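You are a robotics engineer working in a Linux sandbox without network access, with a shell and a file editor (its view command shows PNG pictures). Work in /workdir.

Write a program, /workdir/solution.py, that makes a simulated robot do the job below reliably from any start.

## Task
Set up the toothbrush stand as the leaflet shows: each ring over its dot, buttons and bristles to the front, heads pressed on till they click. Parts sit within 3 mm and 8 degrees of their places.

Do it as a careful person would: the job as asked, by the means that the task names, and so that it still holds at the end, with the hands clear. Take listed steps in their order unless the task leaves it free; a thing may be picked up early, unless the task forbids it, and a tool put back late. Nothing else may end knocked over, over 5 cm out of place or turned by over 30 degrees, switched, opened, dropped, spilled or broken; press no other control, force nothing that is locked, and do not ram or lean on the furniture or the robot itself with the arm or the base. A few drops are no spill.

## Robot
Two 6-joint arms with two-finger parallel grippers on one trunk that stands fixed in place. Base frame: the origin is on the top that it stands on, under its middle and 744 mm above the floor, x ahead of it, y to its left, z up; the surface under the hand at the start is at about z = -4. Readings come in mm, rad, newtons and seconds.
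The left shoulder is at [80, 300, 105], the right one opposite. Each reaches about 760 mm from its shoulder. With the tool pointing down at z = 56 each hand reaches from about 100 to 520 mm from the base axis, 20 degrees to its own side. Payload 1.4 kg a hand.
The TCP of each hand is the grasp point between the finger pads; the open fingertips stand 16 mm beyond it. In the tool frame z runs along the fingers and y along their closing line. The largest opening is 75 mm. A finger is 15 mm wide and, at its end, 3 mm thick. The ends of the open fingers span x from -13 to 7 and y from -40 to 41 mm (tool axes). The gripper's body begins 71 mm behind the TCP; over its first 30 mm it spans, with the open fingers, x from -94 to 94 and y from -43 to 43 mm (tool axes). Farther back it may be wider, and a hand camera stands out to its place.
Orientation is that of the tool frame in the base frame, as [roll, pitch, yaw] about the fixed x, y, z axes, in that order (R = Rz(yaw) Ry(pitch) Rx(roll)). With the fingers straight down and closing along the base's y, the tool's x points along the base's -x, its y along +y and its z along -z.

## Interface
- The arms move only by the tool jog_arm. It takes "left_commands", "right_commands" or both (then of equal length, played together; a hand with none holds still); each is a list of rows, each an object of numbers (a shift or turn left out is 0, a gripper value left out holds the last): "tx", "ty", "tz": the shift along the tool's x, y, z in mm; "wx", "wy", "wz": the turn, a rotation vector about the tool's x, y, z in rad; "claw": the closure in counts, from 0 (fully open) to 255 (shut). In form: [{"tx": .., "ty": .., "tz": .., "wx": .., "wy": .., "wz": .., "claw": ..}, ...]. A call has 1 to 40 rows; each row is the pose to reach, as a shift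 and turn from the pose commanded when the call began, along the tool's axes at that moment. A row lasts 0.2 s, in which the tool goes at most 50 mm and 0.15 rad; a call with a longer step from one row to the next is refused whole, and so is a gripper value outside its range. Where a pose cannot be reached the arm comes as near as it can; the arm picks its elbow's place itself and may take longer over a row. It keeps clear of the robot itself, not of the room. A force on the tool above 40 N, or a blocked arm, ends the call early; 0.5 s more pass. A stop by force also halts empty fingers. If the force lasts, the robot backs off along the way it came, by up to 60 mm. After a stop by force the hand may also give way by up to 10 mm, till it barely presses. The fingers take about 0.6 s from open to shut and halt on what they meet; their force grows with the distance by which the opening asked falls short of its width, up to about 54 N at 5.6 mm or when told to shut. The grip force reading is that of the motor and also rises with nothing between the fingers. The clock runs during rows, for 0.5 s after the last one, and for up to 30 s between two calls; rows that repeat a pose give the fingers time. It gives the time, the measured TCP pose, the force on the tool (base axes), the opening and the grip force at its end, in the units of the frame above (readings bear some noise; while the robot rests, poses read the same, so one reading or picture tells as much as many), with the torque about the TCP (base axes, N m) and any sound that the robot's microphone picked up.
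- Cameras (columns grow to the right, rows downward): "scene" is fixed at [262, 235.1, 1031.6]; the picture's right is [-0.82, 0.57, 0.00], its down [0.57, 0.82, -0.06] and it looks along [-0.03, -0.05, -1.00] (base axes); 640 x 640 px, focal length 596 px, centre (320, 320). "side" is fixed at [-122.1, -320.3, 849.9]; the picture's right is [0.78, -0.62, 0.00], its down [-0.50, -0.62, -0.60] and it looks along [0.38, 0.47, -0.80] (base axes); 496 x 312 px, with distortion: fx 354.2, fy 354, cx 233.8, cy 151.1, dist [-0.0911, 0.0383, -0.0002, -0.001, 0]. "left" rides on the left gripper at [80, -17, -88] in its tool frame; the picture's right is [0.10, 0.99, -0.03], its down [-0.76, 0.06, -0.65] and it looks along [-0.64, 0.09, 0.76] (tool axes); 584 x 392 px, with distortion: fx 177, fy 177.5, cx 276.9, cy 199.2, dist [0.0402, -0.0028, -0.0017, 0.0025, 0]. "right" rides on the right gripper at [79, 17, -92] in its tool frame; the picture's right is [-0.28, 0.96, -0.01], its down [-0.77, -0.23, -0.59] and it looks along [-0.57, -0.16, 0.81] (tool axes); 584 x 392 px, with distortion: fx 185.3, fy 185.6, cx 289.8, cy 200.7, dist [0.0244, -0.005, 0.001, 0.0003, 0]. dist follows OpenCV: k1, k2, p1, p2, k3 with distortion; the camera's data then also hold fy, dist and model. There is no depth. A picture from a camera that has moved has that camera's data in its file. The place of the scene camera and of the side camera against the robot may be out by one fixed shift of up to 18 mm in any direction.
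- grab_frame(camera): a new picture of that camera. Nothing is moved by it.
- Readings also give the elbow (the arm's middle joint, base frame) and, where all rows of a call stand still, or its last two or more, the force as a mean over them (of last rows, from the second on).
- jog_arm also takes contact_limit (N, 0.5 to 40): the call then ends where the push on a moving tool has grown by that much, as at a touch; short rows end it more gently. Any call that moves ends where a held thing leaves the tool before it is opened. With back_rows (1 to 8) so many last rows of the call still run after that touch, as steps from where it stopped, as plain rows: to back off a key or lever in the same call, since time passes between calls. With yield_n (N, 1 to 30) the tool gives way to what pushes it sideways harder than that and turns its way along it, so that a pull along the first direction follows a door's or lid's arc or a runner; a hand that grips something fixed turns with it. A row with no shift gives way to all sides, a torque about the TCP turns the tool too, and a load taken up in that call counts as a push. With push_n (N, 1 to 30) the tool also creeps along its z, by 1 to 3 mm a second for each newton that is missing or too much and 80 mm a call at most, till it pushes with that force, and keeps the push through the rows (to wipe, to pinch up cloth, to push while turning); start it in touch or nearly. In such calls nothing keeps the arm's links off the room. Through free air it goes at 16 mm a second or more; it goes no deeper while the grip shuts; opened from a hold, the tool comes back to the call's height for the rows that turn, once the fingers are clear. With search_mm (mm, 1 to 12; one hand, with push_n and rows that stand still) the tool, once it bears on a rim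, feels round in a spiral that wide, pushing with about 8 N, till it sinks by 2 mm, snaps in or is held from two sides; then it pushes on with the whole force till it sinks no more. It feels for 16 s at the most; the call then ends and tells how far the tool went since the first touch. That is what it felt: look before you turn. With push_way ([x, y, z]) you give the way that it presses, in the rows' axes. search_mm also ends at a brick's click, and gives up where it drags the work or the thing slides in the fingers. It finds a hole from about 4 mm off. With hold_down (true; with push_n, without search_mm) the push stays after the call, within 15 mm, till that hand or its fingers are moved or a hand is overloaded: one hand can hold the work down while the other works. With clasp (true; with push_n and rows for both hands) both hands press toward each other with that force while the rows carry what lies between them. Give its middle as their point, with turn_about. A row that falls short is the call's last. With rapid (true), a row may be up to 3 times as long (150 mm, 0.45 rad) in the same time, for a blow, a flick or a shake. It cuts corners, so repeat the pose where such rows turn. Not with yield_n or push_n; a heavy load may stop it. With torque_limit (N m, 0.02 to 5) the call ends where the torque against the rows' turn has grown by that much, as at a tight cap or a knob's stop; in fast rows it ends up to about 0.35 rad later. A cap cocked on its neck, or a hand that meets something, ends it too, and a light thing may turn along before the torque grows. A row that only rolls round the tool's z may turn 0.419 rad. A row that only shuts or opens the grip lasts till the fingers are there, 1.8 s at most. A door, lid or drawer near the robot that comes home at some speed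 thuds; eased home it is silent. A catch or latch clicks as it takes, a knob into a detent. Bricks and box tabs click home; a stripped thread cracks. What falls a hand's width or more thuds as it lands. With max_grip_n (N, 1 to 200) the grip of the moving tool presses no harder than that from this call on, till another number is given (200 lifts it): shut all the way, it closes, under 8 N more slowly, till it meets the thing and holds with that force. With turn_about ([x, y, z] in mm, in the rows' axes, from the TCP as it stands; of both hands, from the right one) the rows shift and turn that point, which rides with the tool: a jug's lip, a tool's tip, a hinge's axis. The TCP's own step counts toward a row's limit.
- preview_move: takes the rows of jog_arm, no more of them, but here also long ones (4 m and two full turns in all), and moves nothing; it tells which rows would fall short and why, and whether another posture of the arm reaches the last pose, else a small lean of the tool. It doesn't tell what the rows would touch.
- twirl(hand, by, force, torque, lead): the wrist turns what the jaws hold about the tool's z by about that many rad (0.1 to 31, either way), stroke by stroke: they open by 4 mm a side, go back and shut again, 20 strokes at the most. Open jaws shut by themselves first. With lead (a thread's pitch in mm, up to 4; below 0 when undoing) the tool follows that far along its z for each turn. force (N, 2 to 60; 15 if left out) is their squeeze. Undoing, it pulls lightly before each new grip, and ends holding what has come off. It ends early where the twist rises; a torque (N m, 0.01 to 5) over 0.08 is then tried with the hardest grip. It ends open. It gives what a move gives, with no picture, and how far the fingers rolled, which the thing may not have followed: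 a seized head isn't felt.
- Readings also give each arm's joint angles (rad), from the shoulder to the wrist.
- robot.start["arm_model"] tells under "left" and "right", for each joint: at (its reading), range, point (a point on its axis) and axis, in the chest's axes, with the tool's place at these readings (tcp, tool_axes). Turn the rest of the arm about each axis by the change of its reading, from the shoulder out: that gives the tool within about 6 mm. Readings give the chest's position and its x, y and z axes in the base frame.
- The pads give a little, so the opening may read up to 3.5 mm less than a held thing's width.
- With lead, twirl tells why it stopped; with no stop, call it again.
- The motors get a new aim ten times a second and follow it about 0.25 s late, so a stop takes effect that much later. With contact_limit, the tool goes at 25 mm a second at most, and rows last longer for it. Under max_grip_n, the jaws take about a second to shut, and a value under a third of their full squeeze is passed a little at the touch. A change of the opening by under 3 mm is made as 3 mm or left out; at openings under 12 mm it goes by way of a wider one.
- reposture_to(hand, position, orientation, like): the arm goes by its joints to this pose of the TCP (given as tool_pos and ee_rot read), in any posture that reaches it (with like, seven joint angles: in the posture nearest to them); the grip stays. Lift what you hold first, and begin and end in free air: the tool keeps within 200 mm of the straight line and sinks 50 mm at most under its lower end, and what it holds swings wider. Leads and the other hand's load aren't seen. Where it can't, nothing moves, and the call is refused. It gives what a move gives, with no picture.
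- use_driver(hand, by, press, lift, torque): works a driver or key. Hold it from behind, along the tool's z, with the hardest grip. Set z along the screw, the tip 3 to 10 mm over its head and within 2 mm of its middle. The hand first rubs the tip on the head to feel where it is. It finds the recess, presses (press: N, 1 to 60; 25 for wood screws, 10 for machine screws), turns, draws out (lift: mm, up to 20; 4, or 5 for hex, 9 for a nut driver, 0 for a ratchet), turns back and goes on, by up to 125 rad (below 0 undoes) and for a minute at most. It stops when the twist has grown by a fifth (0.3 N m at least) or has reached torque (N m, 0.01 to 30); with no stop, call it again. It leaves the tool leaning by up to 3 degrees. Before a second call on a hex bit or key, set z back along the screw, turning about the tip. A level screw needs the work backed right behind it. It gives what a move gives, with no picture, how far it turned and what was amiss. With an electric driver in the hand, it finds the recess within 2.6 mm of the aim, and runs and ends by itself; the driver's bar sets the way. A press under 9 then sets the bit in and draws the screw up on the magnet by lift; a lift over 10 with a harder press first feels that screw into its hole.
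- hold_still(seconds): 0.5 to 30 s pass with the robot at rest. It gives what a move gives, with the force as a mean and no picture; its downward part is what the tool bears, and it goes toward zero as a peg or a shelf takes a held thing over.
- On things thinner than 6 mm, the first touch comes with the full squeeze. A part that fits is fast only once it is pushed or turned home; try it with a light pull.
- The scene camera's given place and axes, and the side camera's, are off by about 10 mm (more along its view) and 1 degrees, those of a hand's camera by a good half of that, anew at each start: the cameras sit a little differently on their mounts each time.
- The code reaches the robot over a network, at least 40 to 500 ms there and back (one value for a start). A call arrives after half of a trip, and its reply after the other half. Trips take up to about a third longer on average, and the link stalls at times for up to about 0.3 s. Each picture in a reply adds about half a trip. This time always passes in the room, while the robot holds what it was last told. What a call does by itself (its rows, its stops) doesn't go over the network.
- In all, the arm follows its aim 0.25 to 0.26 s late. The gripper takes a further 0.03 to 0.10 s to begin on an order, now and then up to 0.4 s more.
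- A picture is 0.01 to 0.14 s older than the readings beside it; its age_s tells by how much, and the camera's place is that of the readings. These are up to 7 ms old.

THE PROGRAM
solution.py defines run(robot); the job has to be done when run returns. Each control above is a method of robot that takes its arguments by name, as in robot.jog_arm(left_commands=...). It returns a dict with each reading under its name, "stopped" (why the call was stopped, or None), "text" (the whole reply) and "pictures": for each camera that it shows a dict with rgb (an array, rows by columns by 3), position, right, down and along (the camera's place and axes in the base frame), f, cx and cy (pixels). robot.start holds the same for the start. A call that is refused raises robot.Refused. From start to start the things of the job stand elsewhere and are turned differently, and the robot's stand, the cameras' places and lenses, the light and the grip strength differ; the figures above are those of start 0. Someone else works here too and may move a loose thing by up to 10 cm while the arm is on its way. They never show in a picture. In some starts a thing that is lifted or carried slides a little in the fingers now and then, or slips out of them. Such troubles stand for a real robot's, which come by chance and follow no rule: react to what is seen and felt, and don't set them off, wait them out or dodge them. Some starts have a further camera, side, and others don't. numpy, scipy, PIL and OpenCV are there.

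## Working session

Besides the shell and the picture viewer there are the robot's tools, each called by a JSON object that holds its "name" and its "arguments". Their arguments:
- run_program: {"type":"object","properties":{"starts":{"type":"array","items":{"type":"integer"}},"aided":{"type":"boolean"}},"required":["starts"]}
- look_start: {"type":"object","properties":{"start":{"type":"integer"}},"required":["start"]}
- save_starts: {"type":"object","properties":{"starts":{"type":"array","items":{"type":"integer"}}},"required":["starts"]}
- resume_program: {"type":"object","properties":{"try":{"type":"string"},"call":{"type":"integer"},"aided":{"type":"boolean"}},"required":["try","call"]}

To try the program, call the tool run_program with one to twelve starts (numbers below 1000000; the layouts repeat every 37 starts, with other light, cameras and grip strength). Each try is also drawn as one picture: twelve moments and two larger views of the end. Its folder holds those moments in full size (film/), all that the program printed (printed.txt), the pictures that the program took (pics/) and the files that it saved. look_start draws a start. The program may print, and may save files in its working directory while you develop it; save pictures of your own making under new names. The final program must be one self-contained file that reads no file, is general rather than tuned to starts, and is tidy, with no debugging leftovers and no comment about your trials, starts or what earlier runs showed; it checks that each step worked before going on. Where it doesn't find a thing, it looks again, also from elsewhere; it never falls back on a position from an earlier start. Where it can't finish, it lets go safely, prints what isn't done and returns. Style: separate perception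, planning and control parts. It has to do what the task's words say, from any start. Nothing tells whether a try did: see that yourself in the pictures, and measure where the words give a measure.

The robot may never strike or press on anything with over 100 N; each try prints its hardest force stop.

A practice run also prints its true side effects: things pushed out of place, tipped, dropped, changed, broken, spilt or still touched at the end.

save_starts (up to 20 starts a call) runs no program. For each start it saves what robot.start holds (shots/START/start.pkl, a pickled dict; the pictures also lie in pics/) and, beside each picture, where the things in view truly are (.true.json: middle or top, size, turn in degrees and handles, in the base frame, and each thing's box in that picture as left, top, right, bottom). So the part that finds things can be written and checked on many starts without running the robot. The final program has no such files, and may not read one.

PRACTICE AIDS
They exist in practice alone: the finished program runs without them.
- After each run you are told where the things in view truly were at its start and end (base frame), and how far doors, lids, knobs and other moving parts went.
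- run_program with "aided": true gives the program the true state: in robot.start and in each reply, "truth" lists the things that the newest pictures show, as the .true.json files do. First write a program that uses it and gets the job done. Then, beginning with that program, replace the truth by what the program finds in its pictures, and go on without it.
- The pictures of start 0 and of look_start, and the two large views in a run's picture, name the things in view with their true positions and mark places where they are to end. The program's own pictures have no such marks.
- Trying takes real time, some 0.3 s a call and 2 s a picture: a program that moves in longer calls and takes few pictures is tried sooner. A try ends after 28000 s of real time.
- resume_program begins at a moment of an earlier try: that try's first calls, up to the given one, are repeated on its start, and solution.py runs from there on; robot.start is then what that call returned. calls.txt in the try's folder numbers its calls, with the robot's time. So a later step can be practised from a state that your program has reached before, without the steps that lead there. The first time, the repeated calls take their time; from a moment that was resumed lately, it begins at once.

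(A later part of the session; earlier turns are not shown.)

```bash
cd /workdir && cat src/65_porter.py
```

```text
# ======================================================================================
# Control: moving parts
# ======================================================================================

class Porter:
    """Takes parts, carries them and sets them down."""

    NUDGES = ((0, 0), (-2.5, 0), (2.5, 0), (0, 2.3), (0, -2.3), (-4.5, 0), (4.5, 0))
    JAM = np.array([6.0, 6.0, 4.5])
    SWINGS, CLEAR_GAIN = np.linspace(-0.35, 0.35, 11), 0.17

    def __init__(self, rig, scout):
        self.rig, self.scout, self.scene = rig, scout, scout.scene
        self.hold = self.origin = self.lift = self.first_grip = self.seen_grip = None
        self.openings, self.shifts, self.clicked = [], 0, []
        self.half_on = self.upside_down = None

    def is_holding(self):
        return 1.5 < self.rig.arm.opening < self.hold.width + 5

    def take(self, part, transfer):
        """Grips a part and lifts it clear."""
        rig, arm = self.rig, self.rig.use(transfer.hand)
        self.hold, tool, tips = transfer.hold, part.pose @ transfer.grip, (0, 0, 12)
        opened = rig.reach(arm, opening=self.hold.opening)
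        if opened.clearance(arm.true_joints[None])[0] < 4:
            rig.park()
        arm.set_opening(self.hold.opening)
        rig.travel(standoff(opened, tool))
        self.scout.watch()
        arm.settle(shifted(tool, 5 * UP), tips, tries=6)
        miss = arm.settle(tool, tips, 1.2, tries=2)
        if miss > 5:
            raise Trouble(f"the fingers do not get to the {part}")
        view = self.scout.glance()
        debug("at grip", [view], self.scene, part, miss, arm.force)
        poses = self.scene.fit_at_grip(part, view)
        if poses is None:
            raise Trouble(f"the {part} is not between the fingers")
        seen, likely = poses
        arm.set_opening(-1, max_grip_n=HANDLINGS[part.kind].squeeze)
        debug("gripped", arm.opening, self.hold.width, arm.force)
        if not (self.is_holding() and -8 < arm.opening - self.hold.width < 3.5):
            self.scout.lose(part)
            self.let_go()
            raise Trouble(f"the fingers missed the {part}")
        rig.held, rig.grip = part, self.hold.squared(invert(likely) @ arm.tool)
        self.first_grip = self.seen_grip = self.hold.squared(invert(seen) @ arm.tool)
        self.origin, self.lift = likely, lift_for(part, self.scene.site)
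        self.openings, self.shifts = [arm.opening], 0
        arm.glide(shifted(arm.tool, self.lift * UP))
        debug("lifted", rig.track_held(), part, arm.opening)

    def feel_grip(self):
        """Makes sure that the part is still held. Returns whether a tapered part has slid, as the opening tells."""
        if not self.is_holding():
            raise Trouble(f"the {self.rig.held} has slipped out")
        return self.rig.held.kind.keyed and abs(self.rig.arm.opening - self.openings[-1]) > 0.5

    def check_grip(self, view, gain=CLEAR_GAIN):
        """Whether the part has moved in the fingers, by their opening or by a fit that gains enough; notes its place."""
        rig, part, slid = self.rig, self.rig.held, self.feel_grip()
        self.openings.append(rig.arm.opening)
        slides = self.hold.slides(self.openings[0] - self.openings[-1])
        still = self.scene.fit_in_hand(part, self.seen_grip, view, self.hold.point)
        best = self.scene.fit_in_hand(part, self.first_grip, view, self.hold.point, slides, self.SWINGS)
        moved = slid or best.seen > 0.3 and best.proof > max(still.proof + gain, 0.7)
        debug("in hand", [view], self.scene, best, still.proof, best.proof, best.seen, slid, moved)
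        if moved:
            self.shifts += slid or norm((best.pose - still.pose)[:3, 3]) > 6
            rig.grip = self.seen_grip = self.hold.squared(invert(best.pose) @ view.tool)
            rig.track_held()
        return moved

    def trust_grip(self):
        """Makes sure that the held part has not slid too often or too far to be put in its seat."""
        part = self.rig.held
        if self.feel_grip():
            self.check_grip(self.scout.glance())
        if self.shifts > {HEAD: 0, HANDLE: 1}.get(part.kind, 3) or self.openings[0] - self.openings[-1] > 4:
            raise Trouble(f"the {part} has slid in the fingers")

    def hover(self, goal, height):
        """Carries the held part to above a goal. A long part comes down from higher up, in case it has slid."""
        rig, arm = self.rig, self.rig.arm
        extras = np.linspace(SLIDE * rig.held.kind.keyed, 0, 5)
        postures = arm.calibration.joints_for(shifted(goal @ rig.grip, (height + extras)[:, None] * UP))
        good = (arm.calibration.slack(postures) > 0.03) & (rig.reach(arm).clearance(postures) > 0) | (extras == 0)
        rig.travel(postures[good.argmax()])
        if self.feel_grip():
            self.check_grip(self.scout.glance())
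        if extras[good.argmax()]:
            arm.glide(shifted(goal @ rig.grip, height * UP))

    def lower(self, goal, plunge, entry=np.zeros(3)):
        """Lowers the held part step by step. Where it is held up, the hand eases off and that height is returned."""
        arm, foot = self.rig.arm, invert(self.rig.grip)[:3, 3]
        steps = max(int(plunge / 9.5), plunge > 6) + 2
        heights = np.r_[plunge + 8, plunge + 2.5, np.linspace(plunge - 2, -0.5, steps)[plunge < 3:]]
        for step, height in enumerate(heights):
            aim = shifted(goal @ self.rig.grip, height * UP + entry * (height > plunge / 2))
            arm.glide(aim, 6, foot)
            if step == 1:
                arm.settle(aim, foot, tries=5)
            miss = apply(arm.tool, foot) - apply(aim, foot)
            debug("   lower", height, miss, arm.force)
            if norm(np.maximum(miss, [-99, -99, 0]) * [step > 0, step > 0, 1] / self.JAM) > 1:
                arm.glide(shifted(aim, miss[2] * UP), 6, foot)
                return height + miss[2]
        return 0.0

    def set_down(self, pose, lift=HOVER):
        self.hover(pose, lift)
        if self.shifts:
            self.check_grip(self.scout.glance(), 0.05)
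        self.lower(shifted(pose, -2 * bool(self.shifts) * UP), lift - HOVER)
        self.let_go()

    def sight(self, goal, view):
        """A seat as a picture from above shows it, and the direction of that view."""
        part = self.rig.held
        view.doubt, foot = 0.05, part.pose[:3, 3]
        debug("hover", [view], self.scene, part, self.rig.arm.opening)
        fit = self.scene.fit_stand([view], foot, part)
        if fit.support < 0.4 and self.scene.site not in self.scout.cleared:
            raise Trouble("the stand seems to have been moved")
        shift, ray = (apply(fit.pose, foot) - foot) * (fit.support >= 0.4), unit(foot - view.eye)
        debug("   target", fit.support, fit.seen, shift, shift @ ray)
        return shifted(goal, credible(shift, ray)), heading(ray)

    def insert(self, aim):
        """Whether the held part goes down to where it is aimed at; a head is then pressed until it clicks."""
        part, arm = self.rig.held, self.rig.arm
        handling, loose = HANDLINGS[part.kind], SNAP_TRAVEL * (part.kind is HEAD)
        aim, front = shifted(aim, loose * UP), self.scene.site.pose[:3, 0]
        if self.lower(aim, handling.plunge - loose, handling.entry * front) > handling.catch:
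            return False
        debug("down", [self.scout.glance()], self.scene, part)
        if part.kind is not HEAD:
            return part.kind is not RING or shows_shaft(part, self.scout.glance(), self.scene.palette)
        clicked, depth = arm.press_down(aim @ self.rig.grip, HARDEST_PUSH + 6 * (part is self.half_on))
        self.half_on = part if not clicked and 1.5 < depth < 1.5 * SNAP_TRAVEL else None
        if self.half_on:
            raise Trouble(f"the {part} is on its shaft, but has not clicked")
        self.clicked += [part] * clicked
        return clicked

    def seat(self, goal):
        """Puts the held part in its seat. Where that fails, it is lifted and tried again a little aside.

        A head is lifted so little that a handle which clings to it stays in its socket.
        """
        rig, part = self.rig, self.rig.held
        height, nudges = HANDLINGS[part.kind].plunge + HOVER, list(self.NUDGES)
        self.trust_grip()
        self.hover(goal, height)
        view = self.scout.glance()
        self.check_grip(view)
        goal, direction = self.sight(goal, view)
        for count in range(len(nudges)):
            self.trust_grip()
            if self.insert(shifted(goal, rot_z(direction) @ np.r_[nudges[0], 0])):
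                return self.let_go()
            debug("jam", [self.scout.glance()], self.scene, part)
            rig.arm.glide(shifted(goal @ rig.grip, (height - 7 * (part.kind is HEAD)) * UP))
            if not self.check_grip(self.scout.glance(), -0.1 if part.kind is CUP else self.CLEAR_GAIN) or count:
                nudges.pop(0)
        self.upside_down = part if part.kind is COVER else None
        raise Trouble(f"the {part} does not go down")

    def let_go(self):
        """Opens the fingers and draws the hand back."""
        rig, arm = self.rig, self.rig.arm
        rig.track_held()
        rig.held = None
        arm.set_opening(self.hold.opening)
        self.draw_back()

    def draw_back(self):
        arm, reach = self.rig.arm, self.rig.reach(self.rig.arm)
        if reach.clearance(arm.true_joints[None])[0] < 16:
            arm.glide(arm.calibration.tool_at(standoff(reach, arm.tool)))

    def lift_out(self):
        """Lifts the held part's foot straight up; where the wrist would run out of reach, the part is tipped about it."""
        arm, part = self.rig.arm, self.rig.held
        foot = part.pose[:3, 3]
        hinge = unit(np.cross(foot - arm.kinematics.base, UP))
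        tools = np.array([shifted(turned_about(foot, tip * hinge) @ arm.tool, HANDLINGS[part.kind].plunge * UP)
                          for tip in (0, 0.08, 0.16, 0.3)])
        ease = np.minimum(arm.calibration.slack(arm.calibration.joints_for(tools)), 0.02)
        arm.glide(tools[ease.argmax()], point=unapply(arm.tool, foot))

    def put_back(self):
        """Returns the held part to where it was taken, or stands it on open floor if it is not held as planned."""
        rig, part, reach = self.rig, self.rig.held, self.rig.reach(self.rig.arm)
        if reach.clearance(rig.arm.true_joints[None])[0] < 4:
            self.lift_out()
        amiss = part is self.upside_down or self.shifts and part is not self.half_on
        stance = free_stance(part, rig.grip, replace(reach, load=None)) if amiss else None
        if stance is None:
            self.set_down(self.origin, self.lift)
        else:
            self.set_down(stance)
        if part is self.upside_down:
            part.pose, self.upside_down = end_for_end(part).pose, None

    def abandon(self):
        """Lowers the held part where it is, as far as there is room, and lets go."""
        arm = self.rig.arm
        poses = shifted(arm.tool, -np.arange(0, 300, 3)[:, None] * UP)
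        free = np.logical_and.accumulate(self.rig.reach(arm).clearance(arm.calibration.joints_for(poses[1:])) > 0)
        with contextlib.suppress(Trouble):
            arm.glide(poses[free.sum()])
        with contextlib.suppress(Trouble):
            self.let_go()
```

```bash
cd /workdir && cat src/70_job.py
```

```text
# ======================================================================================
# Control: the job
# ======================================================================================

class Job:
    """Brings the parts to their places, step by step."""

    ROUNDS, TRIES_A_ROUND = 3, 4

    def __init__(self, rig, scout):
        self.rig, self.scout, self.scene = rig, scout, scout.scene
        self.porter = Porter(rig, scout)
        self.places = leaflet_places(self.scene.site, self.scene.parts)
        self.shunned = []

    def plan(self, part, place, accepts=None, without=(), hindered=None):
        reaches = {hand: self.rig.reach(arm, [part, *without]) for hand, arm in self.rig.arms.items()}
        return plan_transfer(part, self.scene.site.spot(place.spot), reaches, accepts, self.shunned, hindered)

    def accepts(self, hand, postures):
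        return self.rig.use(hand).accepts(postures)

    def loose_parts(self, place):
        seated = [other.occupant(self.scene) for other in self.places]
        return [part for part in self.scene.parts if place.takes(part) and part not in seated]

    def choose(self, place):
        """The loose part that is the easiest to bring to a place."""
        if not self.loose_parts(place):
            self.scout.search((place.kind, place.colour), self.scene.site.pose[:3, 3], 800)
        if not self.loose_parts(place):
            place.tries += self.TRIES_A_ROUND
            raise Trouble("the part is not in sight")
        return min(self.loose_parts(place), key=lambda part: getattr(self.plan(part, place), "cost", np.inf))

    def verify(self, place, part):
        """Whether a part is down and upright in its place and, if it can still be turned, faces the front.

        Whether a head is down is told by its click, unless the pictures plainly say otherwise.
        """
        seat = self.scene.site.spot(place.spot)
        score = self.scout.inspect(part, seat)
        error = invert(seat) @ part.pose
        turn = heading(error[:3, 0]) * part.kind.keyed
        debug("verify", str(place), error[:3, 3], np.degrees(turn))
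        if part.kind is HEAD:
            clicked = part in self.porter.clicked
            down = error[2, 3] < (5 if clicked else 1.5) if score > Scene.SURE else clicked
        else:
            down = error[2, 3] < 4 and norm(error[:3, 3]) < 6 and error[2, 2] > np.cos(0.1)
        if not down:
            return False
        part.pose = seat @ make_pose(rot_z(turn))
        return part.kind is not HANDLE or abs(turn) < np.radians(4 if place.tries < 6 else 6.5)

    def make_room(self, part, place):
        """Moves the nearest loose part away from one that cannot be gripped because of its neighbours."""
        neighbours = [(other, home) for home in self.places for other in self.loose_parts(home)
                      if other is not part and norm(other.middle - part.middle) < 140]
        if not neighbours or not self.plan(part, place, self.accepts, [other for other, _ in neighbours]):
            return False
        for other, home in sorted(dict(neighbours).items(), key=lambda row: norm(row[0].middle - part.middle)):
            self.scout.study(other)
            transfer = self.plan(other, home, self.accepts, hindered=part)
            if transfer:
                debug("plan", "room", str(other), transfer.hand, transfer.cost)
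                self.porter.take(other, transfer)
                self.porter.set_down(transfer.goal)
                return True
        return False

    def advance(self, place):
        """Checks what is in a place, or brings a part one move nearer to being right there."""
        part = place.occupant(self.scene)
        if part is None:
            part = self.choose(place)
            self.scout.study(part)
        elif self.verify(place, part):
            place.done, self.scout.cleared = True, []
            return
        transfer = self.plan(part, place, self.accepts)
        if transfer is None:
            if self.make_room(part, place):
                return
            place.tries += 1
            raise Trouble("the part cannot be gripped where it is")
        debug("plan", str(place), transfer.hand, transfer.cost, transfer.to_seat)
        self.porter.take(part, transfer)
        if transfer.to_seat:
            self.porter.seat(transfer.goal)
        else:
            self.porter.set_down(transfer.goal)

    def recover(self, place):
        """Frees the hand after a step went wrong, and finds out what has changed."""
        self.rig.arm.set_opening()
        self.rig.track_held()
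        part, porter, seat = self.rig.held, self.porter, self.scene.site.spot(place.spot)
        if part is None:
            porter.draw_back()
        elif not porter.is_holding():
            self.trace_fallen(part, seat)
        elif norm((part.pose - seat)[:3, 3]) < (HOVER if part is porter.half_on else HANDLINGS[part.kind].catch):
            porter.let_go()
        else:
            porter.put_back()
            self.scout.locate_stand()
        self.scout.catch_up()

    def trace_fallen(self, part, seat):
        """A part that has slipped out counts as lost, unless it plainly shows to have dropped into its seat."""
        self.rig.held = None
        if norm((part.pose - seat)[:2, 3]) > 40:
            self.scout.lose(part)
            self.porter.let_go()
        else:
            part.pose = make_pose(rot_z(heading(part.pose[:3, 0])), seat[:3, 3])
            self.porter.let_go()
            self.scout.inspect(part, seat, Scene.SURE)

    def attempt(self, place):
        """Tries to advance a place, and to recover where that goes wrong."""
        place.tries += 1
        for step in (self.advance, self.recover, self.recover, self.recover):
            try:
                return step(place)
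            except Trouble as trouble:
                print(f"{place}: {trouble}")
                self.shunned.append(self.rig.arm.tool)
        if self.rig.held:
            self.porter.abandon()

    def work(self):
        for kind, rounds in itertools.product(STEPS, range(1, self.ROUNDS + 1)):
            for place in self.places:
                while (place.kind is kind and not place.done and place.tries < rounds * self.TRIES_A_ROUND
                       and all(other.done for other in place.below)):
                    self.attempt(place)

    def review(self):
        """Looks at the whole stand once more; the topmost parts that do not show count as not done."""
        views = self.scout.look_around(self.scene.site.spot(130 * UP)[:3, 3], 110, [UP] * 3, distance=240)
        debug("review", views, self.scene)
        amiss = [part for view in views for part in self.scene.out_of_place(view)]
        for place in self.places:
            if place.kind in (COVER, CUP) and place.occupant(self.scene) in amiss:
                debug("amiss", str(place))
                place.done = False

    def finish(self):
        """Does the job, and returns the places that are not done."""
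        self.work()
        with contextlib.suppress(Trouble):
            self.review()
        self.work()
        return [place for place in self.places if not place.done]


def run(robot):
    rig = Rig(robot)
    scout = Scout(rig)
    try:
        rig.unfold()
        scout.survey()
    except Trouble as trouble:
        print(f"Nothing is done: {trouble}.")
        return
    left_over = Job(rig, scout).finish()
    with contextlib.suppress(Trouble):
        rig.park()
    print("Not done: " + ", ".join(map(str, left_over)) + "." if left_over else "The toothbrush stand is set up.")
```

```bash
cd /workdir && cat src/50_arm.py src/60_scout.py
```

```text
# ======================================================================================
# Control: the arms
# ======================================================================================

class Arm:
    """Moves one soft arm. Tool poses that go in and out are true ones, not those of the motors."""

    ROWS_PER_CALL = 40
    USUAL_DRAG = 1e-3 * np.array([[6, 9, 12, 11, 10, 8], [-6, -10, -13, -14, -10, -8]])

    def __init__(self, robot, hand):
        self.robot, self.hand = robot, hand
        self.kinematics = Kinematics(robot.start, hand)
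        self.reading = robot.start
        self.command, self.anchored = self.joints, False
        self.first_picture = robot.start["pictures"].get(hand) or self.picture()
        self.calibration = ArmCalibration(self.kinematics, invert(self.read_pose) @ View(hand, self.first_picture).pose)
        self.shape = ArmShape(self.kinematics, self.calibration.mount)
        self.drag = self.USUAL_DRAG

    @property
    def read_pose(self):
        rotation = Rotation.from_euler("xyz", self.reading[self.hand + "_ee_rot"]).as_matrix()
        return make_pose(rotation, self.reading[self.hand + "_tool_pos"])

    @property
    def joints(self):
        return self.kinematics.solve(self.read_pose)

    @property
    def true_joints(self):
        return self.calibration.true_joints(Posture(self.joints, self.command - self.joints))

    @property
    def tool(self):
        return self.calibration.tool_at(self.true_joints)

    @property
    def opening(self):
        return self.reading[self.hand + "_gripper_width"]

    def picture(self):
        return self.robot.grab_frame(camera=self.hand)["pictures"][self.hand]

    def clouds(self, joints=None):
        """The arm as convex clouds of points, in its present posture or another."""
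        joints = self.true_joints if joints is None else joints
        pieces = self.shape.whole(joints, self.calibration.tool_at(joints), self.opening)
        return [apply(pose, hull.rim) for hull, pose in pieces]

    def lens(self):
        """What the camera can see past the fingers, in the tool's frame."""
        view = View(self.hand, self.first_picture)
        view.pose = self.calibration.mount
        view.block([apply(pose, hull.rim) for hull, pose in self.shape.hand(np.eye(4), self.opening)], 3)
        return view

    def anchor(self, commands=()):
        """Makes the commanded pose known, by asking outright for one of some motor postures or the present one."""
        self.command, self.anchored = self.joints, False
        for command in [*commands, self.joints]:
            pose = self.kinematics.pose(command)
            with contextlib.suppress(self.robot.Refused):
                self.reading = self.robot.reposture_to(
                    hand=self.hand, position=pose[:3, 3].tolist(), like=self.reading[self.hand + "_joint angles"],
                    orientation=Rotation.from_matrix(pose[:3, :3]).as_euler("xyz").tolist())
                self.command, self.anchored = command, True
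                return

    def rows_for(self, commands, opening=None):
        steps = invert(self.kinematics.pose(self.command)) @ self.kinematics.pose(commands)
        claw = {} if opening is None else {"claw": float(np.clip((76 - opening) / 0.3, 0, 255))}
        return {self.hand + "_commands": [dict(zip(("tx", "ty", "tz", "wx", "wy", "wz"), row), **claw)
                                          for row in np.hstack([steps[:, :3, 3], rot_log(steps[:, :3, :3])]).tolist()]}

    def accepts(self, postures):
        """Whether the robot would let the arm into some postures, coming from above."""
        commands = self.calibration.motor_joints(np.array(postures))
        stops = [self.command, np.r_[self.command[0], READY[1:]], np.r_[commands[0, 0], READY[1:]], commands[0]]
        way = np.vstack([np.linspace(first, last, 12)[1:] for first, last in itertools.pairwise(stops)])
        try:
            reply = self.robot.preview_move(**self.rows_for(np.vstack([way, commands])))
        except self.robot.Refused:
            return False
        short = re.search(r"fall short: row ([\d, ]+)", reply["text"])
        return not short or int(short[1].split(",")[-1]) <= len(way)

    def play(self, commands, opening=None, **options):
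        """Sends motor postures, one a row."""
        for first in range(0, len(commands), self.ROWS_PER_CALL):
            way = np.array([self.command, *commands[first:first + self.ROWS_PER_CALL]])
            try:
                self.reading = self.robot.jog_arm(**self.rows_for(way[1:], opening), **options)
            except self.robot.Refused as refusal:
                raise Trouble(f"a move of the {self.hand} arm was refused: {refusal}") from None
            self.command = way[-1]
            reasons = [text for key, text in self.reading.items() if text and (key == "stopped" or "out of reach" in key)]
            if reasons:
                reached = norm((way - self.joints) * Reach.LEVERS).argmin()
                self.anchor(way[max(reached - 1, 0)::-1][:2])
                raise Trouble(f"the {self.hand} arm was stopped: {reasons[0]}")

    def rows_between(self, first, last, stride):
        """Postures from one to another, so spaced that the tool goes one stride in each row."""
        poses = self.kinematics.pose(np.linspace(first, last, 9))
        steps = invert(poses[:-1]) @ poses[1:]
        length = 8 * np.maximum(norm(steps[:, :3, 3]), 330 * norm(rot_log(steps[:, :3, :3]))).max()
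        return list(np.linspace(first, last, int(max(length, 250 * abs(last - first).max()) / stride) + 2)[1:])

    def command_for(self, target, motion):
        """The motor command that brings the true joints to a target against their friction."""
        share = np.clip(0.5 + motion / 0.003, 0, 1)
        pull = share * self.drag[0] + (1 - share) * self.drag[1]
        return 2 * target - self.calibration.true_joints(Posture(target, pull)) + pull

    def follow(self, waypoints, stride=35.0, pause=0):
        """Moves through true joint postures, and learns the joints' friction from where it ends."""
        here, command, rows = self.true_joints, self.command, []
        for target in waypoints:
            motion, here = target - here, target
            rows += [command] * pause * bool(rows) + self.rows_between(command, self.command_for(target, motion), stride)
            command = rows[-1]
        self.play(rows + [command] * 3)
        surprise = np.clip(self.command - self.joints - self.drag, -0.012, 0.012) * [motion > 0.004, motion < -0.004]
        self.drag = self.USUAL_DRAG * np.clip((self.drag + 0.4 * surprise) / self.USUAL_DRAG, 0.25, 1.7)

    def settle(self, tool, point=(0, 0, 0), tolerance=0.8, tries=7):
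        """Nudges the tool until a point that rides with it is where the tool pose asks; returns the miss."""
        for left in range(tries, -1, -1):
            miss = norm((apply(self.tool, point) - apply(tool, point)) * [1, 1, 0.7])
            turn = norm(rot_log(self.tool[:3, :3].T @ tool[:3, :3]))
            if not left or max(miss, 50 * turn) < tolerance or miss > 5 and left < tries - 1:
                return miss
            self.glide(tool)
            tolerance *= 1.15

    def glide(self, tool, stride=12.0, point=(0, 0, 0)):
        """Moves to a tool pose so that a point that rides with the tool goes straight."""
        rider = make_pose(position=point)
        here, there = self.tool @ rider, tool @ rider
        length = max(norm(there[:3, 3] - here[:3, 3]), 150 * norm(rot_log(here[:3, :3].T @ there[:3, :3])))
        poses = blend(here, there, np.linspace(0, 1, int(length / 12) + 2)[1:]) @ invert(rider)
        waypoints = self.calibration.joints_for(poses)
        if self.calibration.slack(waypoints).min() < 0:
            raise Trouble(f"a straight move is out of the {self.hand} arm's reach")
        self.follow(waypoints, stride)

    def set_opening(self, opening=None, **options):
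        """Moves the fingers; with no opening given, they are only given the time to come to rest."""
        try:
            self.play([self.command] * 3, opening, **options)
        except Trouble:
            self.anchor()
            self.play([self.command] * 3, opening, **options)

    def press_down(self, tool, most):
        """Bears down harder and harder over a tool pose until something clicks or gives way, then eases off.

        Returns whether the click came, and how far the tool sank.
        """
        trim, push, depth, clicked, easing = np.zeros(6), 3.0, -np.inf, False, False
        while push > -3:
            torques = self.kinematics.bearing(self.true_joints, max(push, 0))
            bent = self.true_joints + 0.7 * self.calibration.sag * torques
            height = self.calibration.tool_at(bent)[2, 3] - tool[2, 3]
            error = self.calibration.joints_for(shifted(tool, height * UP)) - bent
            easing |= not np.isfinite(error).all()
            trim += 0.6 * np.nan_to_num(error)
            try:
                self.play([self.joints + np.nan_to_num(error) + trim - torques / self.kinematics.STIFFNESS] * 2)
            except Trouble:
                easing = True
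            clicked |= any(sound in str(self.reading.get("heard")) for sound in ("snap", "click"))
            depth = depth if easing else max(depth, -height)
            easing |= clicked or push >= most or depth > 1.5 * SNAP_TRAVEL
            debug("   press", push, self.force, depth, clicked)
            push += -4 if easing else 3
        return clicked, depth


class Rig:
    """Both arms. One works at a time, while the other waits folded over its own foot."""

    NARROW, ARM_GAP = 14.0, 112.0

    def __init__(self, robot):
        self.arms = {hand: Arm(robot, hand) for hand in HANDS}
        self.arm = self.arms["left"]
        self.berths = {hand: READY for hand in HANDS}
        self.terrain = None
        self.held, self.grip = None, None

    def other(self, arm):
        return self.arms[HANDS[arm.hand == "left"]]

    def unfold(self):
        """Lifts the hands from where they start, and folds the arms."""
        for arm in self.arms.values():
            position = arm.tool[:3, 3]
            outward = unit((position - arm.kinematics.base) * [1, 1, 0])
            tipped = turned_about(position, 0.55 * np.cross(outward, UP)) @ arm.tool
            arm.glide(shifted(tipped, (255 - position[2]) * UP), stride=20)
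            arm.anchor()
            arm.set_opening(self.NARROW)
            arm.follow([np.r_[arm.true_joints[0], READY[1:]], READY], stride=45)

    def look(self):
        arm = self.arm
        view = View(arm.hand, arm.picture())
        joints = arm.kinematics.solve(view.pose @ invert(arm.calibration.stated_mount))
        view.posture, view.opening = Posture(joints, arm.command - joints), arm.opening
        view.pose = arm.calibration.tool_at(arm.calibration.true_joints(view.posture)) @ arm.calibration.mount
        self.mask(view, 2)
        return view

    def mask(self, view, margin):
        """Marks where the robot shows in a picture."""
        arm = self.arms[view.name]
        view.tool = view.pose @ invert(arm.calibration.mount)
        own = arm.shape.hand(view.tool, view.opening) + arm.shape.limbs(arm.calibration.true_joints(view.posture))
        view.block([apply(pose, hull.rim) for hull, pose in own] + self.other(arm).clouds(), margin)

    def reach(self, arm, without=(), opening=None):
        """What an arm can do among the known things, with what it holds, while the other arm is in its berth."""
        parts = [part for part in self.terrain.scene.parts if part not in (*without, self.held)]
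        load = None
        if self.held not in (None, *without) and arm is self.arm:
            load = unapply(self.grip, self.held.shape.rims().reshape(-1, 3))
        other, padding = self.other(arm), circle(self.ARM_GAP, self.ARM_GAP, around(8))[:, None]
        clouds = [np.vstack(cloud + padding) for cloud in other.clouds(self.berths[other.hand])]
        return Reach(arm.calibration, arm.shape, self.terrain.with_things(parts, clouds), opening or arm.opening, load)

    def track_held(self):
        if self.held:
            self.held.pose = self.arm.tool @ invert(self.grip)

    def travel(self, joints):
        arm = self.arm
        arm.follow(self.reach(arm).path(arm.true_joints, joints), 25 if self.held else 38, pause=1)
        if not arm.anchored:
            arm.anchor()

    def choose_berths(self):
        """Turns each folded arm aside, as far as no wall is near."""
        for hand, arm in self.arms.items():
            postures = np.linspace(ASIDE, READY, 5) * MIRRORS[hand]
            self.berths[hand] = postures[np.minimum(self.reach(arm).clearance(postures), 22).argmax()]
            self.arm = arm
            self.park()

    def park(self):
        berth = self.berths[self.arm.hand]
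        if abs(self.arm.true_joints - berth).max() > 0.05:
            self.travel(berth)

    def use(self, hand):
        if hand != self.arm.hand:
            self.park()
            self.arm = self.arms[hand]
            self.arm.anchor([self.arm.command])
        return self.arm


# ======================================================================================
# Control: looking around
# ======================================================================================

class Scout:
    """Moves the cameras about and keeps the scene up to date."""

    LOWEST = 90.0

    def __init__(self, rig):
        self.rig = rig
        self.scene = None
        self.overview = []
        self.suspects, self.cleared, self.lost = [], [], []

    def tour(self, hand, postures):
        arm = self.rig.arm = self.rig.arms[hand]
        views = []
        for joints in postures:
            arm.follow([joints], stride=45)
            views.append(self.rig.look())
            self.rig.mask(views[-1], 12)
        arm.follow([READY], stride=45)
        return views

    def calibrate(self):
        rig = self.rig
        landmarks = calibrate_arms(self.overview, {hand: arm.calibration for hand, arm in rig.arms.items()})
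        for arm in rig.arms.values():
            arm.shape = ArmShape(arm.kinematics, arm.calibration.mount)
        for view in self.overview:
            view.doubt = 0.25
            rig.mask(view, 2)
        return landmarks

    def find_site(self):
        """Starts the scene afresh if the overview shows the stand."""
        palette = Palette(self.overview, {hand: arm.shape for hand, arm in self.rig.arms.items()})
        for view in self.overview:
            palette.balance(view)
        site = find_stand(self.overview, palette)
        if site:
            find_board(self.overview, palette, site)
            self.scene = Scene(site, palette)
            self.rig.terrain = Terrain(self.scene)

    def survey(self):
        """Looks at the whole work place from high up, calibrates the arms on it and finds the things."""
        rig = self.rig
        for spread in (1.0, 0.8, 0.6):
            for hand in HANDS:
                self.overview += self.tour(hand, (READY + spread * (TOUR - READY)) * MIRRORS[hand])
            self.calibrate()
            self.find_site()
            if self.scene:
                break
        else:
            raise Trouble("the stand is not in sight")
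        for hand, arm in rig.arms.items():
            postures = SIDE_TOUR * MIRRORS[hand]
            useful = self.scene.site.inside_board(arm.calibration.tool_at(postures)[:, :3, 3]) > -150
            self.overview += self.tour(hand, postures[useful & (rig.reach(arm).clearance(postures) > 16)])
        landmarks = self.calibrate()
        self.find_site()
        scene = self.scene
        doubtful = scene.discover(self.overview)
        motion = scene.levelling(self.overview)
        for thing in self.overview + scene.parts + doubtful:
            thing.pose = motion @ thing.pose
        for arm in rig.arms.values():
            arm.calibration.levelling = motion
        scene.refit(self.overview)
        scene.parts += filter(scene.is_new, doubtful)
        scene.map_clutter(self.overview, apply(motion, landmarks))
        rig.terrain = Terrain(scene)
        for guess in filter(rig.terrain.buries, doubtful):
            scene.forget(guess)
        debug("survey", self.overview, scene, *scene.parts)
        rig.choose_berths()

    def glance(self):
        view = self.rig.look()
        self.scene.palette.balance(view)
        self.rig.track_held()
        return view

    def look_at(self, target, size, wanted, earlier, distance=110.0):
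        """A picture of a ball around a target, from near a wanted direction but not from those of earlier ones."""
        def liking(offsets):
            directions = unit(offsets)
            repeats = sum(np.maximum(directions @ unit(view.eye - target) - 0.6, 0) for view in earlier)
            return 1.5 * abs(np.log(norm(offsets) / distance)) + 2 * (1 - directions @ wanted) + 4 * repeats

        rig, choices = self.rig, []
        for hand, arm in rig.arms.items():
            cost, joints = rig.reach(arm).viewpoint(arm.lens(), arm.true_joints, target, size, liking, self.LOWEST)
            choices.append((cost + 0.5 * (arm is not rig.arm), hand, joints))
        cost, hand, joints = min(choices, key=lambda choice: choice[0])
        if joints is None:
            raise Trouble("no camera can get a clear view")
        rig.use(hand)
        rig.travel(joints)
        return self.glance()

    def look_around(self, target, size, directions, earlier=(), distance=110.0):
        views = []
        for wanted in directions:
            views.append(self.look_at(target, size, unit(wanted), [*earlier, *views], distance))
        return views

    def close_ups(self, part, earlier=()):
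        """Two pictures of a part from different sides, chosen to show which way it faces."""
        target, size, directions = part.middle, part.shape.middle[2] + 8, [UP, UP]
        if part.kind is HANDLE:
            target, size, directions = apply(part.pose, 95 * UP), 55, [part.pose[:3, 0] * [1, 1, 0] + 0.6 * UP] * 2
        elif part.kind is HEAD:
            target, size = apply(part.pose, 50 * UP), 32
        elif part.kind is COVER and part.lying:
            directions = [0.7 * UP + end * part.pose[:3, 2] for end in (1, -1)]
        return self.look_around(target, size, directions, earlier, 150 if part.kind is CUP else 110)

    def examine(self, part, fit, least=Scene.LIKELY):
        """Fits a part to close-ups, with more of them in doubt. A part that they do not show counts as lost."""
        views, others = [], self.scene.others(part)
        neighbours = [other for other in others
                      if (other.kind is part.kind or other not in self.scene.on_stand()) and not other.overlaps(part)]
        for last in (False, True):
            views += self.close_ups(part, views)
            debug("examine", views, self.scene, part)
            fresh = self.scene.refine(fit(views), views, others)
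            debug("   found", fresh)
            plain = last or fresh.score > Scene.SURE - 0.05 and self.scene.agreed(fresh, views, others)
            if plain and fresh.score > least and not any(map(fresh.overlaps, neighbours)):
                return fresh
        self.lose(part)
        raise Trouble(f"the {part} is not where it should be")

    def study(self, part, least=Scene.LIKELY):
        """Looks closely at a loose part."""
        fresh = self.examine(part, lambda views: self.scene.fit_loose(part, views), least)
        shift = part.middle - fresh.middle
        part.pose = shifted(fresh.pose, 0.3 * shift * (norm(shift) < 3))

    def inspect(self, part, seat, least=Scene.LIKELY):
        """Looks closely at a part that was put in a seat, and returns how well it shows."""
        fresh = self.examine(part, lambda views: self.scene.fit_at_seat(part, seat, views), least)
        part.pose = fresh.pose
        return fresh.score

    def lose(self, part):
        self.scene.forget(part)
        self.lost.append(part)

    def suspect(self, view):
        """Notes the loose parts that a picture does not show in their places."""
        settled = self.suspects + self.cleared + self.scene.on_stand()
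        self.suspects += [part for part in self.scene.out_of_place(view) if part not in settled]

    def watch(self):
        """Checks, from where the hand is, that no loose part has been moved."""
        view = self.glance()
        debug("watch", [view], self.scene)
        self.suspect(view)
        if self.suspects:
            raise Trouble(f"the {self.suspects[0]} seems to have been moved")

    def study_suspects(self):
        while self.suspects:
            self.cleared.append(self.suspects.pop())
            if self.cleared[-1] in self.scene.parts:
                with contextlib.suppress(Trouble):
                    self.study(self.cleared[-1])

    def catch_up(self):
        """Looks after the parts that seem to have moved, and for those that were lost."""
        self.study_suspects()
        while self.lost:
            part = self.lost.pop()
            self.search((part.kind, part.colour), part.middle, 250)

    def confirm(self, guesses, least):
        """Takes the best of some guesses for parts, where close-ups bear them out; returns the weaker ones."""
        guesses = sorted(guesses, key=lambda guess: -guess.score)
        strong = [guess for guess in guesses if guess.score > least]
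        for guess in itertools.islice(filter(self.scene.is_new, strong), 5):
            debug("   guess", guess)
            self.scene.parts.append(guess)
            try:
                self.study(guess, Scene.SURE)
            except Trouble:
                self.scene.forget(guess)
                self.lost = [part for part in self.lost if part is not guess]
        return guesses[len(strong):]

    def scan(self, spot, earlier):
        """Adds two pictures of a spot to some earlier ones; returns the latest, and the guesses that they allow."""
        scene = self.scene
        views = earlier[-6:] + self.look_around(spot, 70, [UP] * 2, earlier[-2:], 190)
        self.suspect(views[-1])
        self.study_suspects()
        debug("search", views, scene, spot.round())
        guesses = scene.guesses(views, level_grid(spot[:2] - 150, spot[:2] + 150, 2.5, 0), self.overview)
        return views, [scene.reconsider(guess, best_views(views, guess.middle, 4), scene.parts)
                       for guess in guesses if guess.score > 0.12 and not self.rig.terrain.buries(guess)]

    def search(self, sort, near, radius):
        """Looks ever farther around a point, until no part of some sort is missing."""
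        scene, site, views, doubtful, scans = self.scene, self.scene.site, [], [], []
        offsets = level_grid((-960, -960), (961, 961), 160, 0).reshape(-1, 3)
        spots = near + np.array(sorted(offsets[norm(offsets) < radius], key=norm))
        spots[:, 2] = site.floor(spots) + 10
        spots = spots[site.in_work_area(spots) & (spots[:, 0] > -60) & (spots[:, 0] < 620)]
        for spot in [*spots[:1], *spots]:
            if sort not in scene.missing():
                return
            with contextlib.suppress(Trouble):
                views, guesses = self.scan(spot, views)
                doubtful += self.confirm(guesses, Scene.SURE + 0.12)
                scans.append(find_fallen_handles(views[-4:], scene.palette, site, scene.parts, spot))
        if sort[0] is HANDLE:
            self.confirm(itertools.filterfalse(self.rig.terrain.buries, itertools.chain(*scans)), Scene.LIKELY + 0.15)
        self.confirm(doubtful, Scene.LIKELY + 0.1)

    def locate_stand(self):
        """Finds out whether the stand has moved."""
        scene, site = self.scene, self.scene.site
        views = self.look_around(site.spot(40 * UP)[:3, 3], 100, [UP] * 4, distance=260)
        debug("stand", views, scene)
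        fit = scene.fit_stand(views, site.pose[:3, 3], doubt=5)
        found = find_stand(views, scene.palette) if fit.support < 0.5 else None
        if found:
            scene.move_stand(found.pose)
            fit = scene.fit_stand(views, site.pose[:3, 3], doubt=5)
        debug("   stand", fit.support, (fit.pose @ site.pose - site.pose)[:3, 3])
        if fit.support >= 0.5:
            scene.move_stand(fit.pose @ site.pose)
        self.rig.terrain = Terrain(scene)
        self.cleared.append(site)
```

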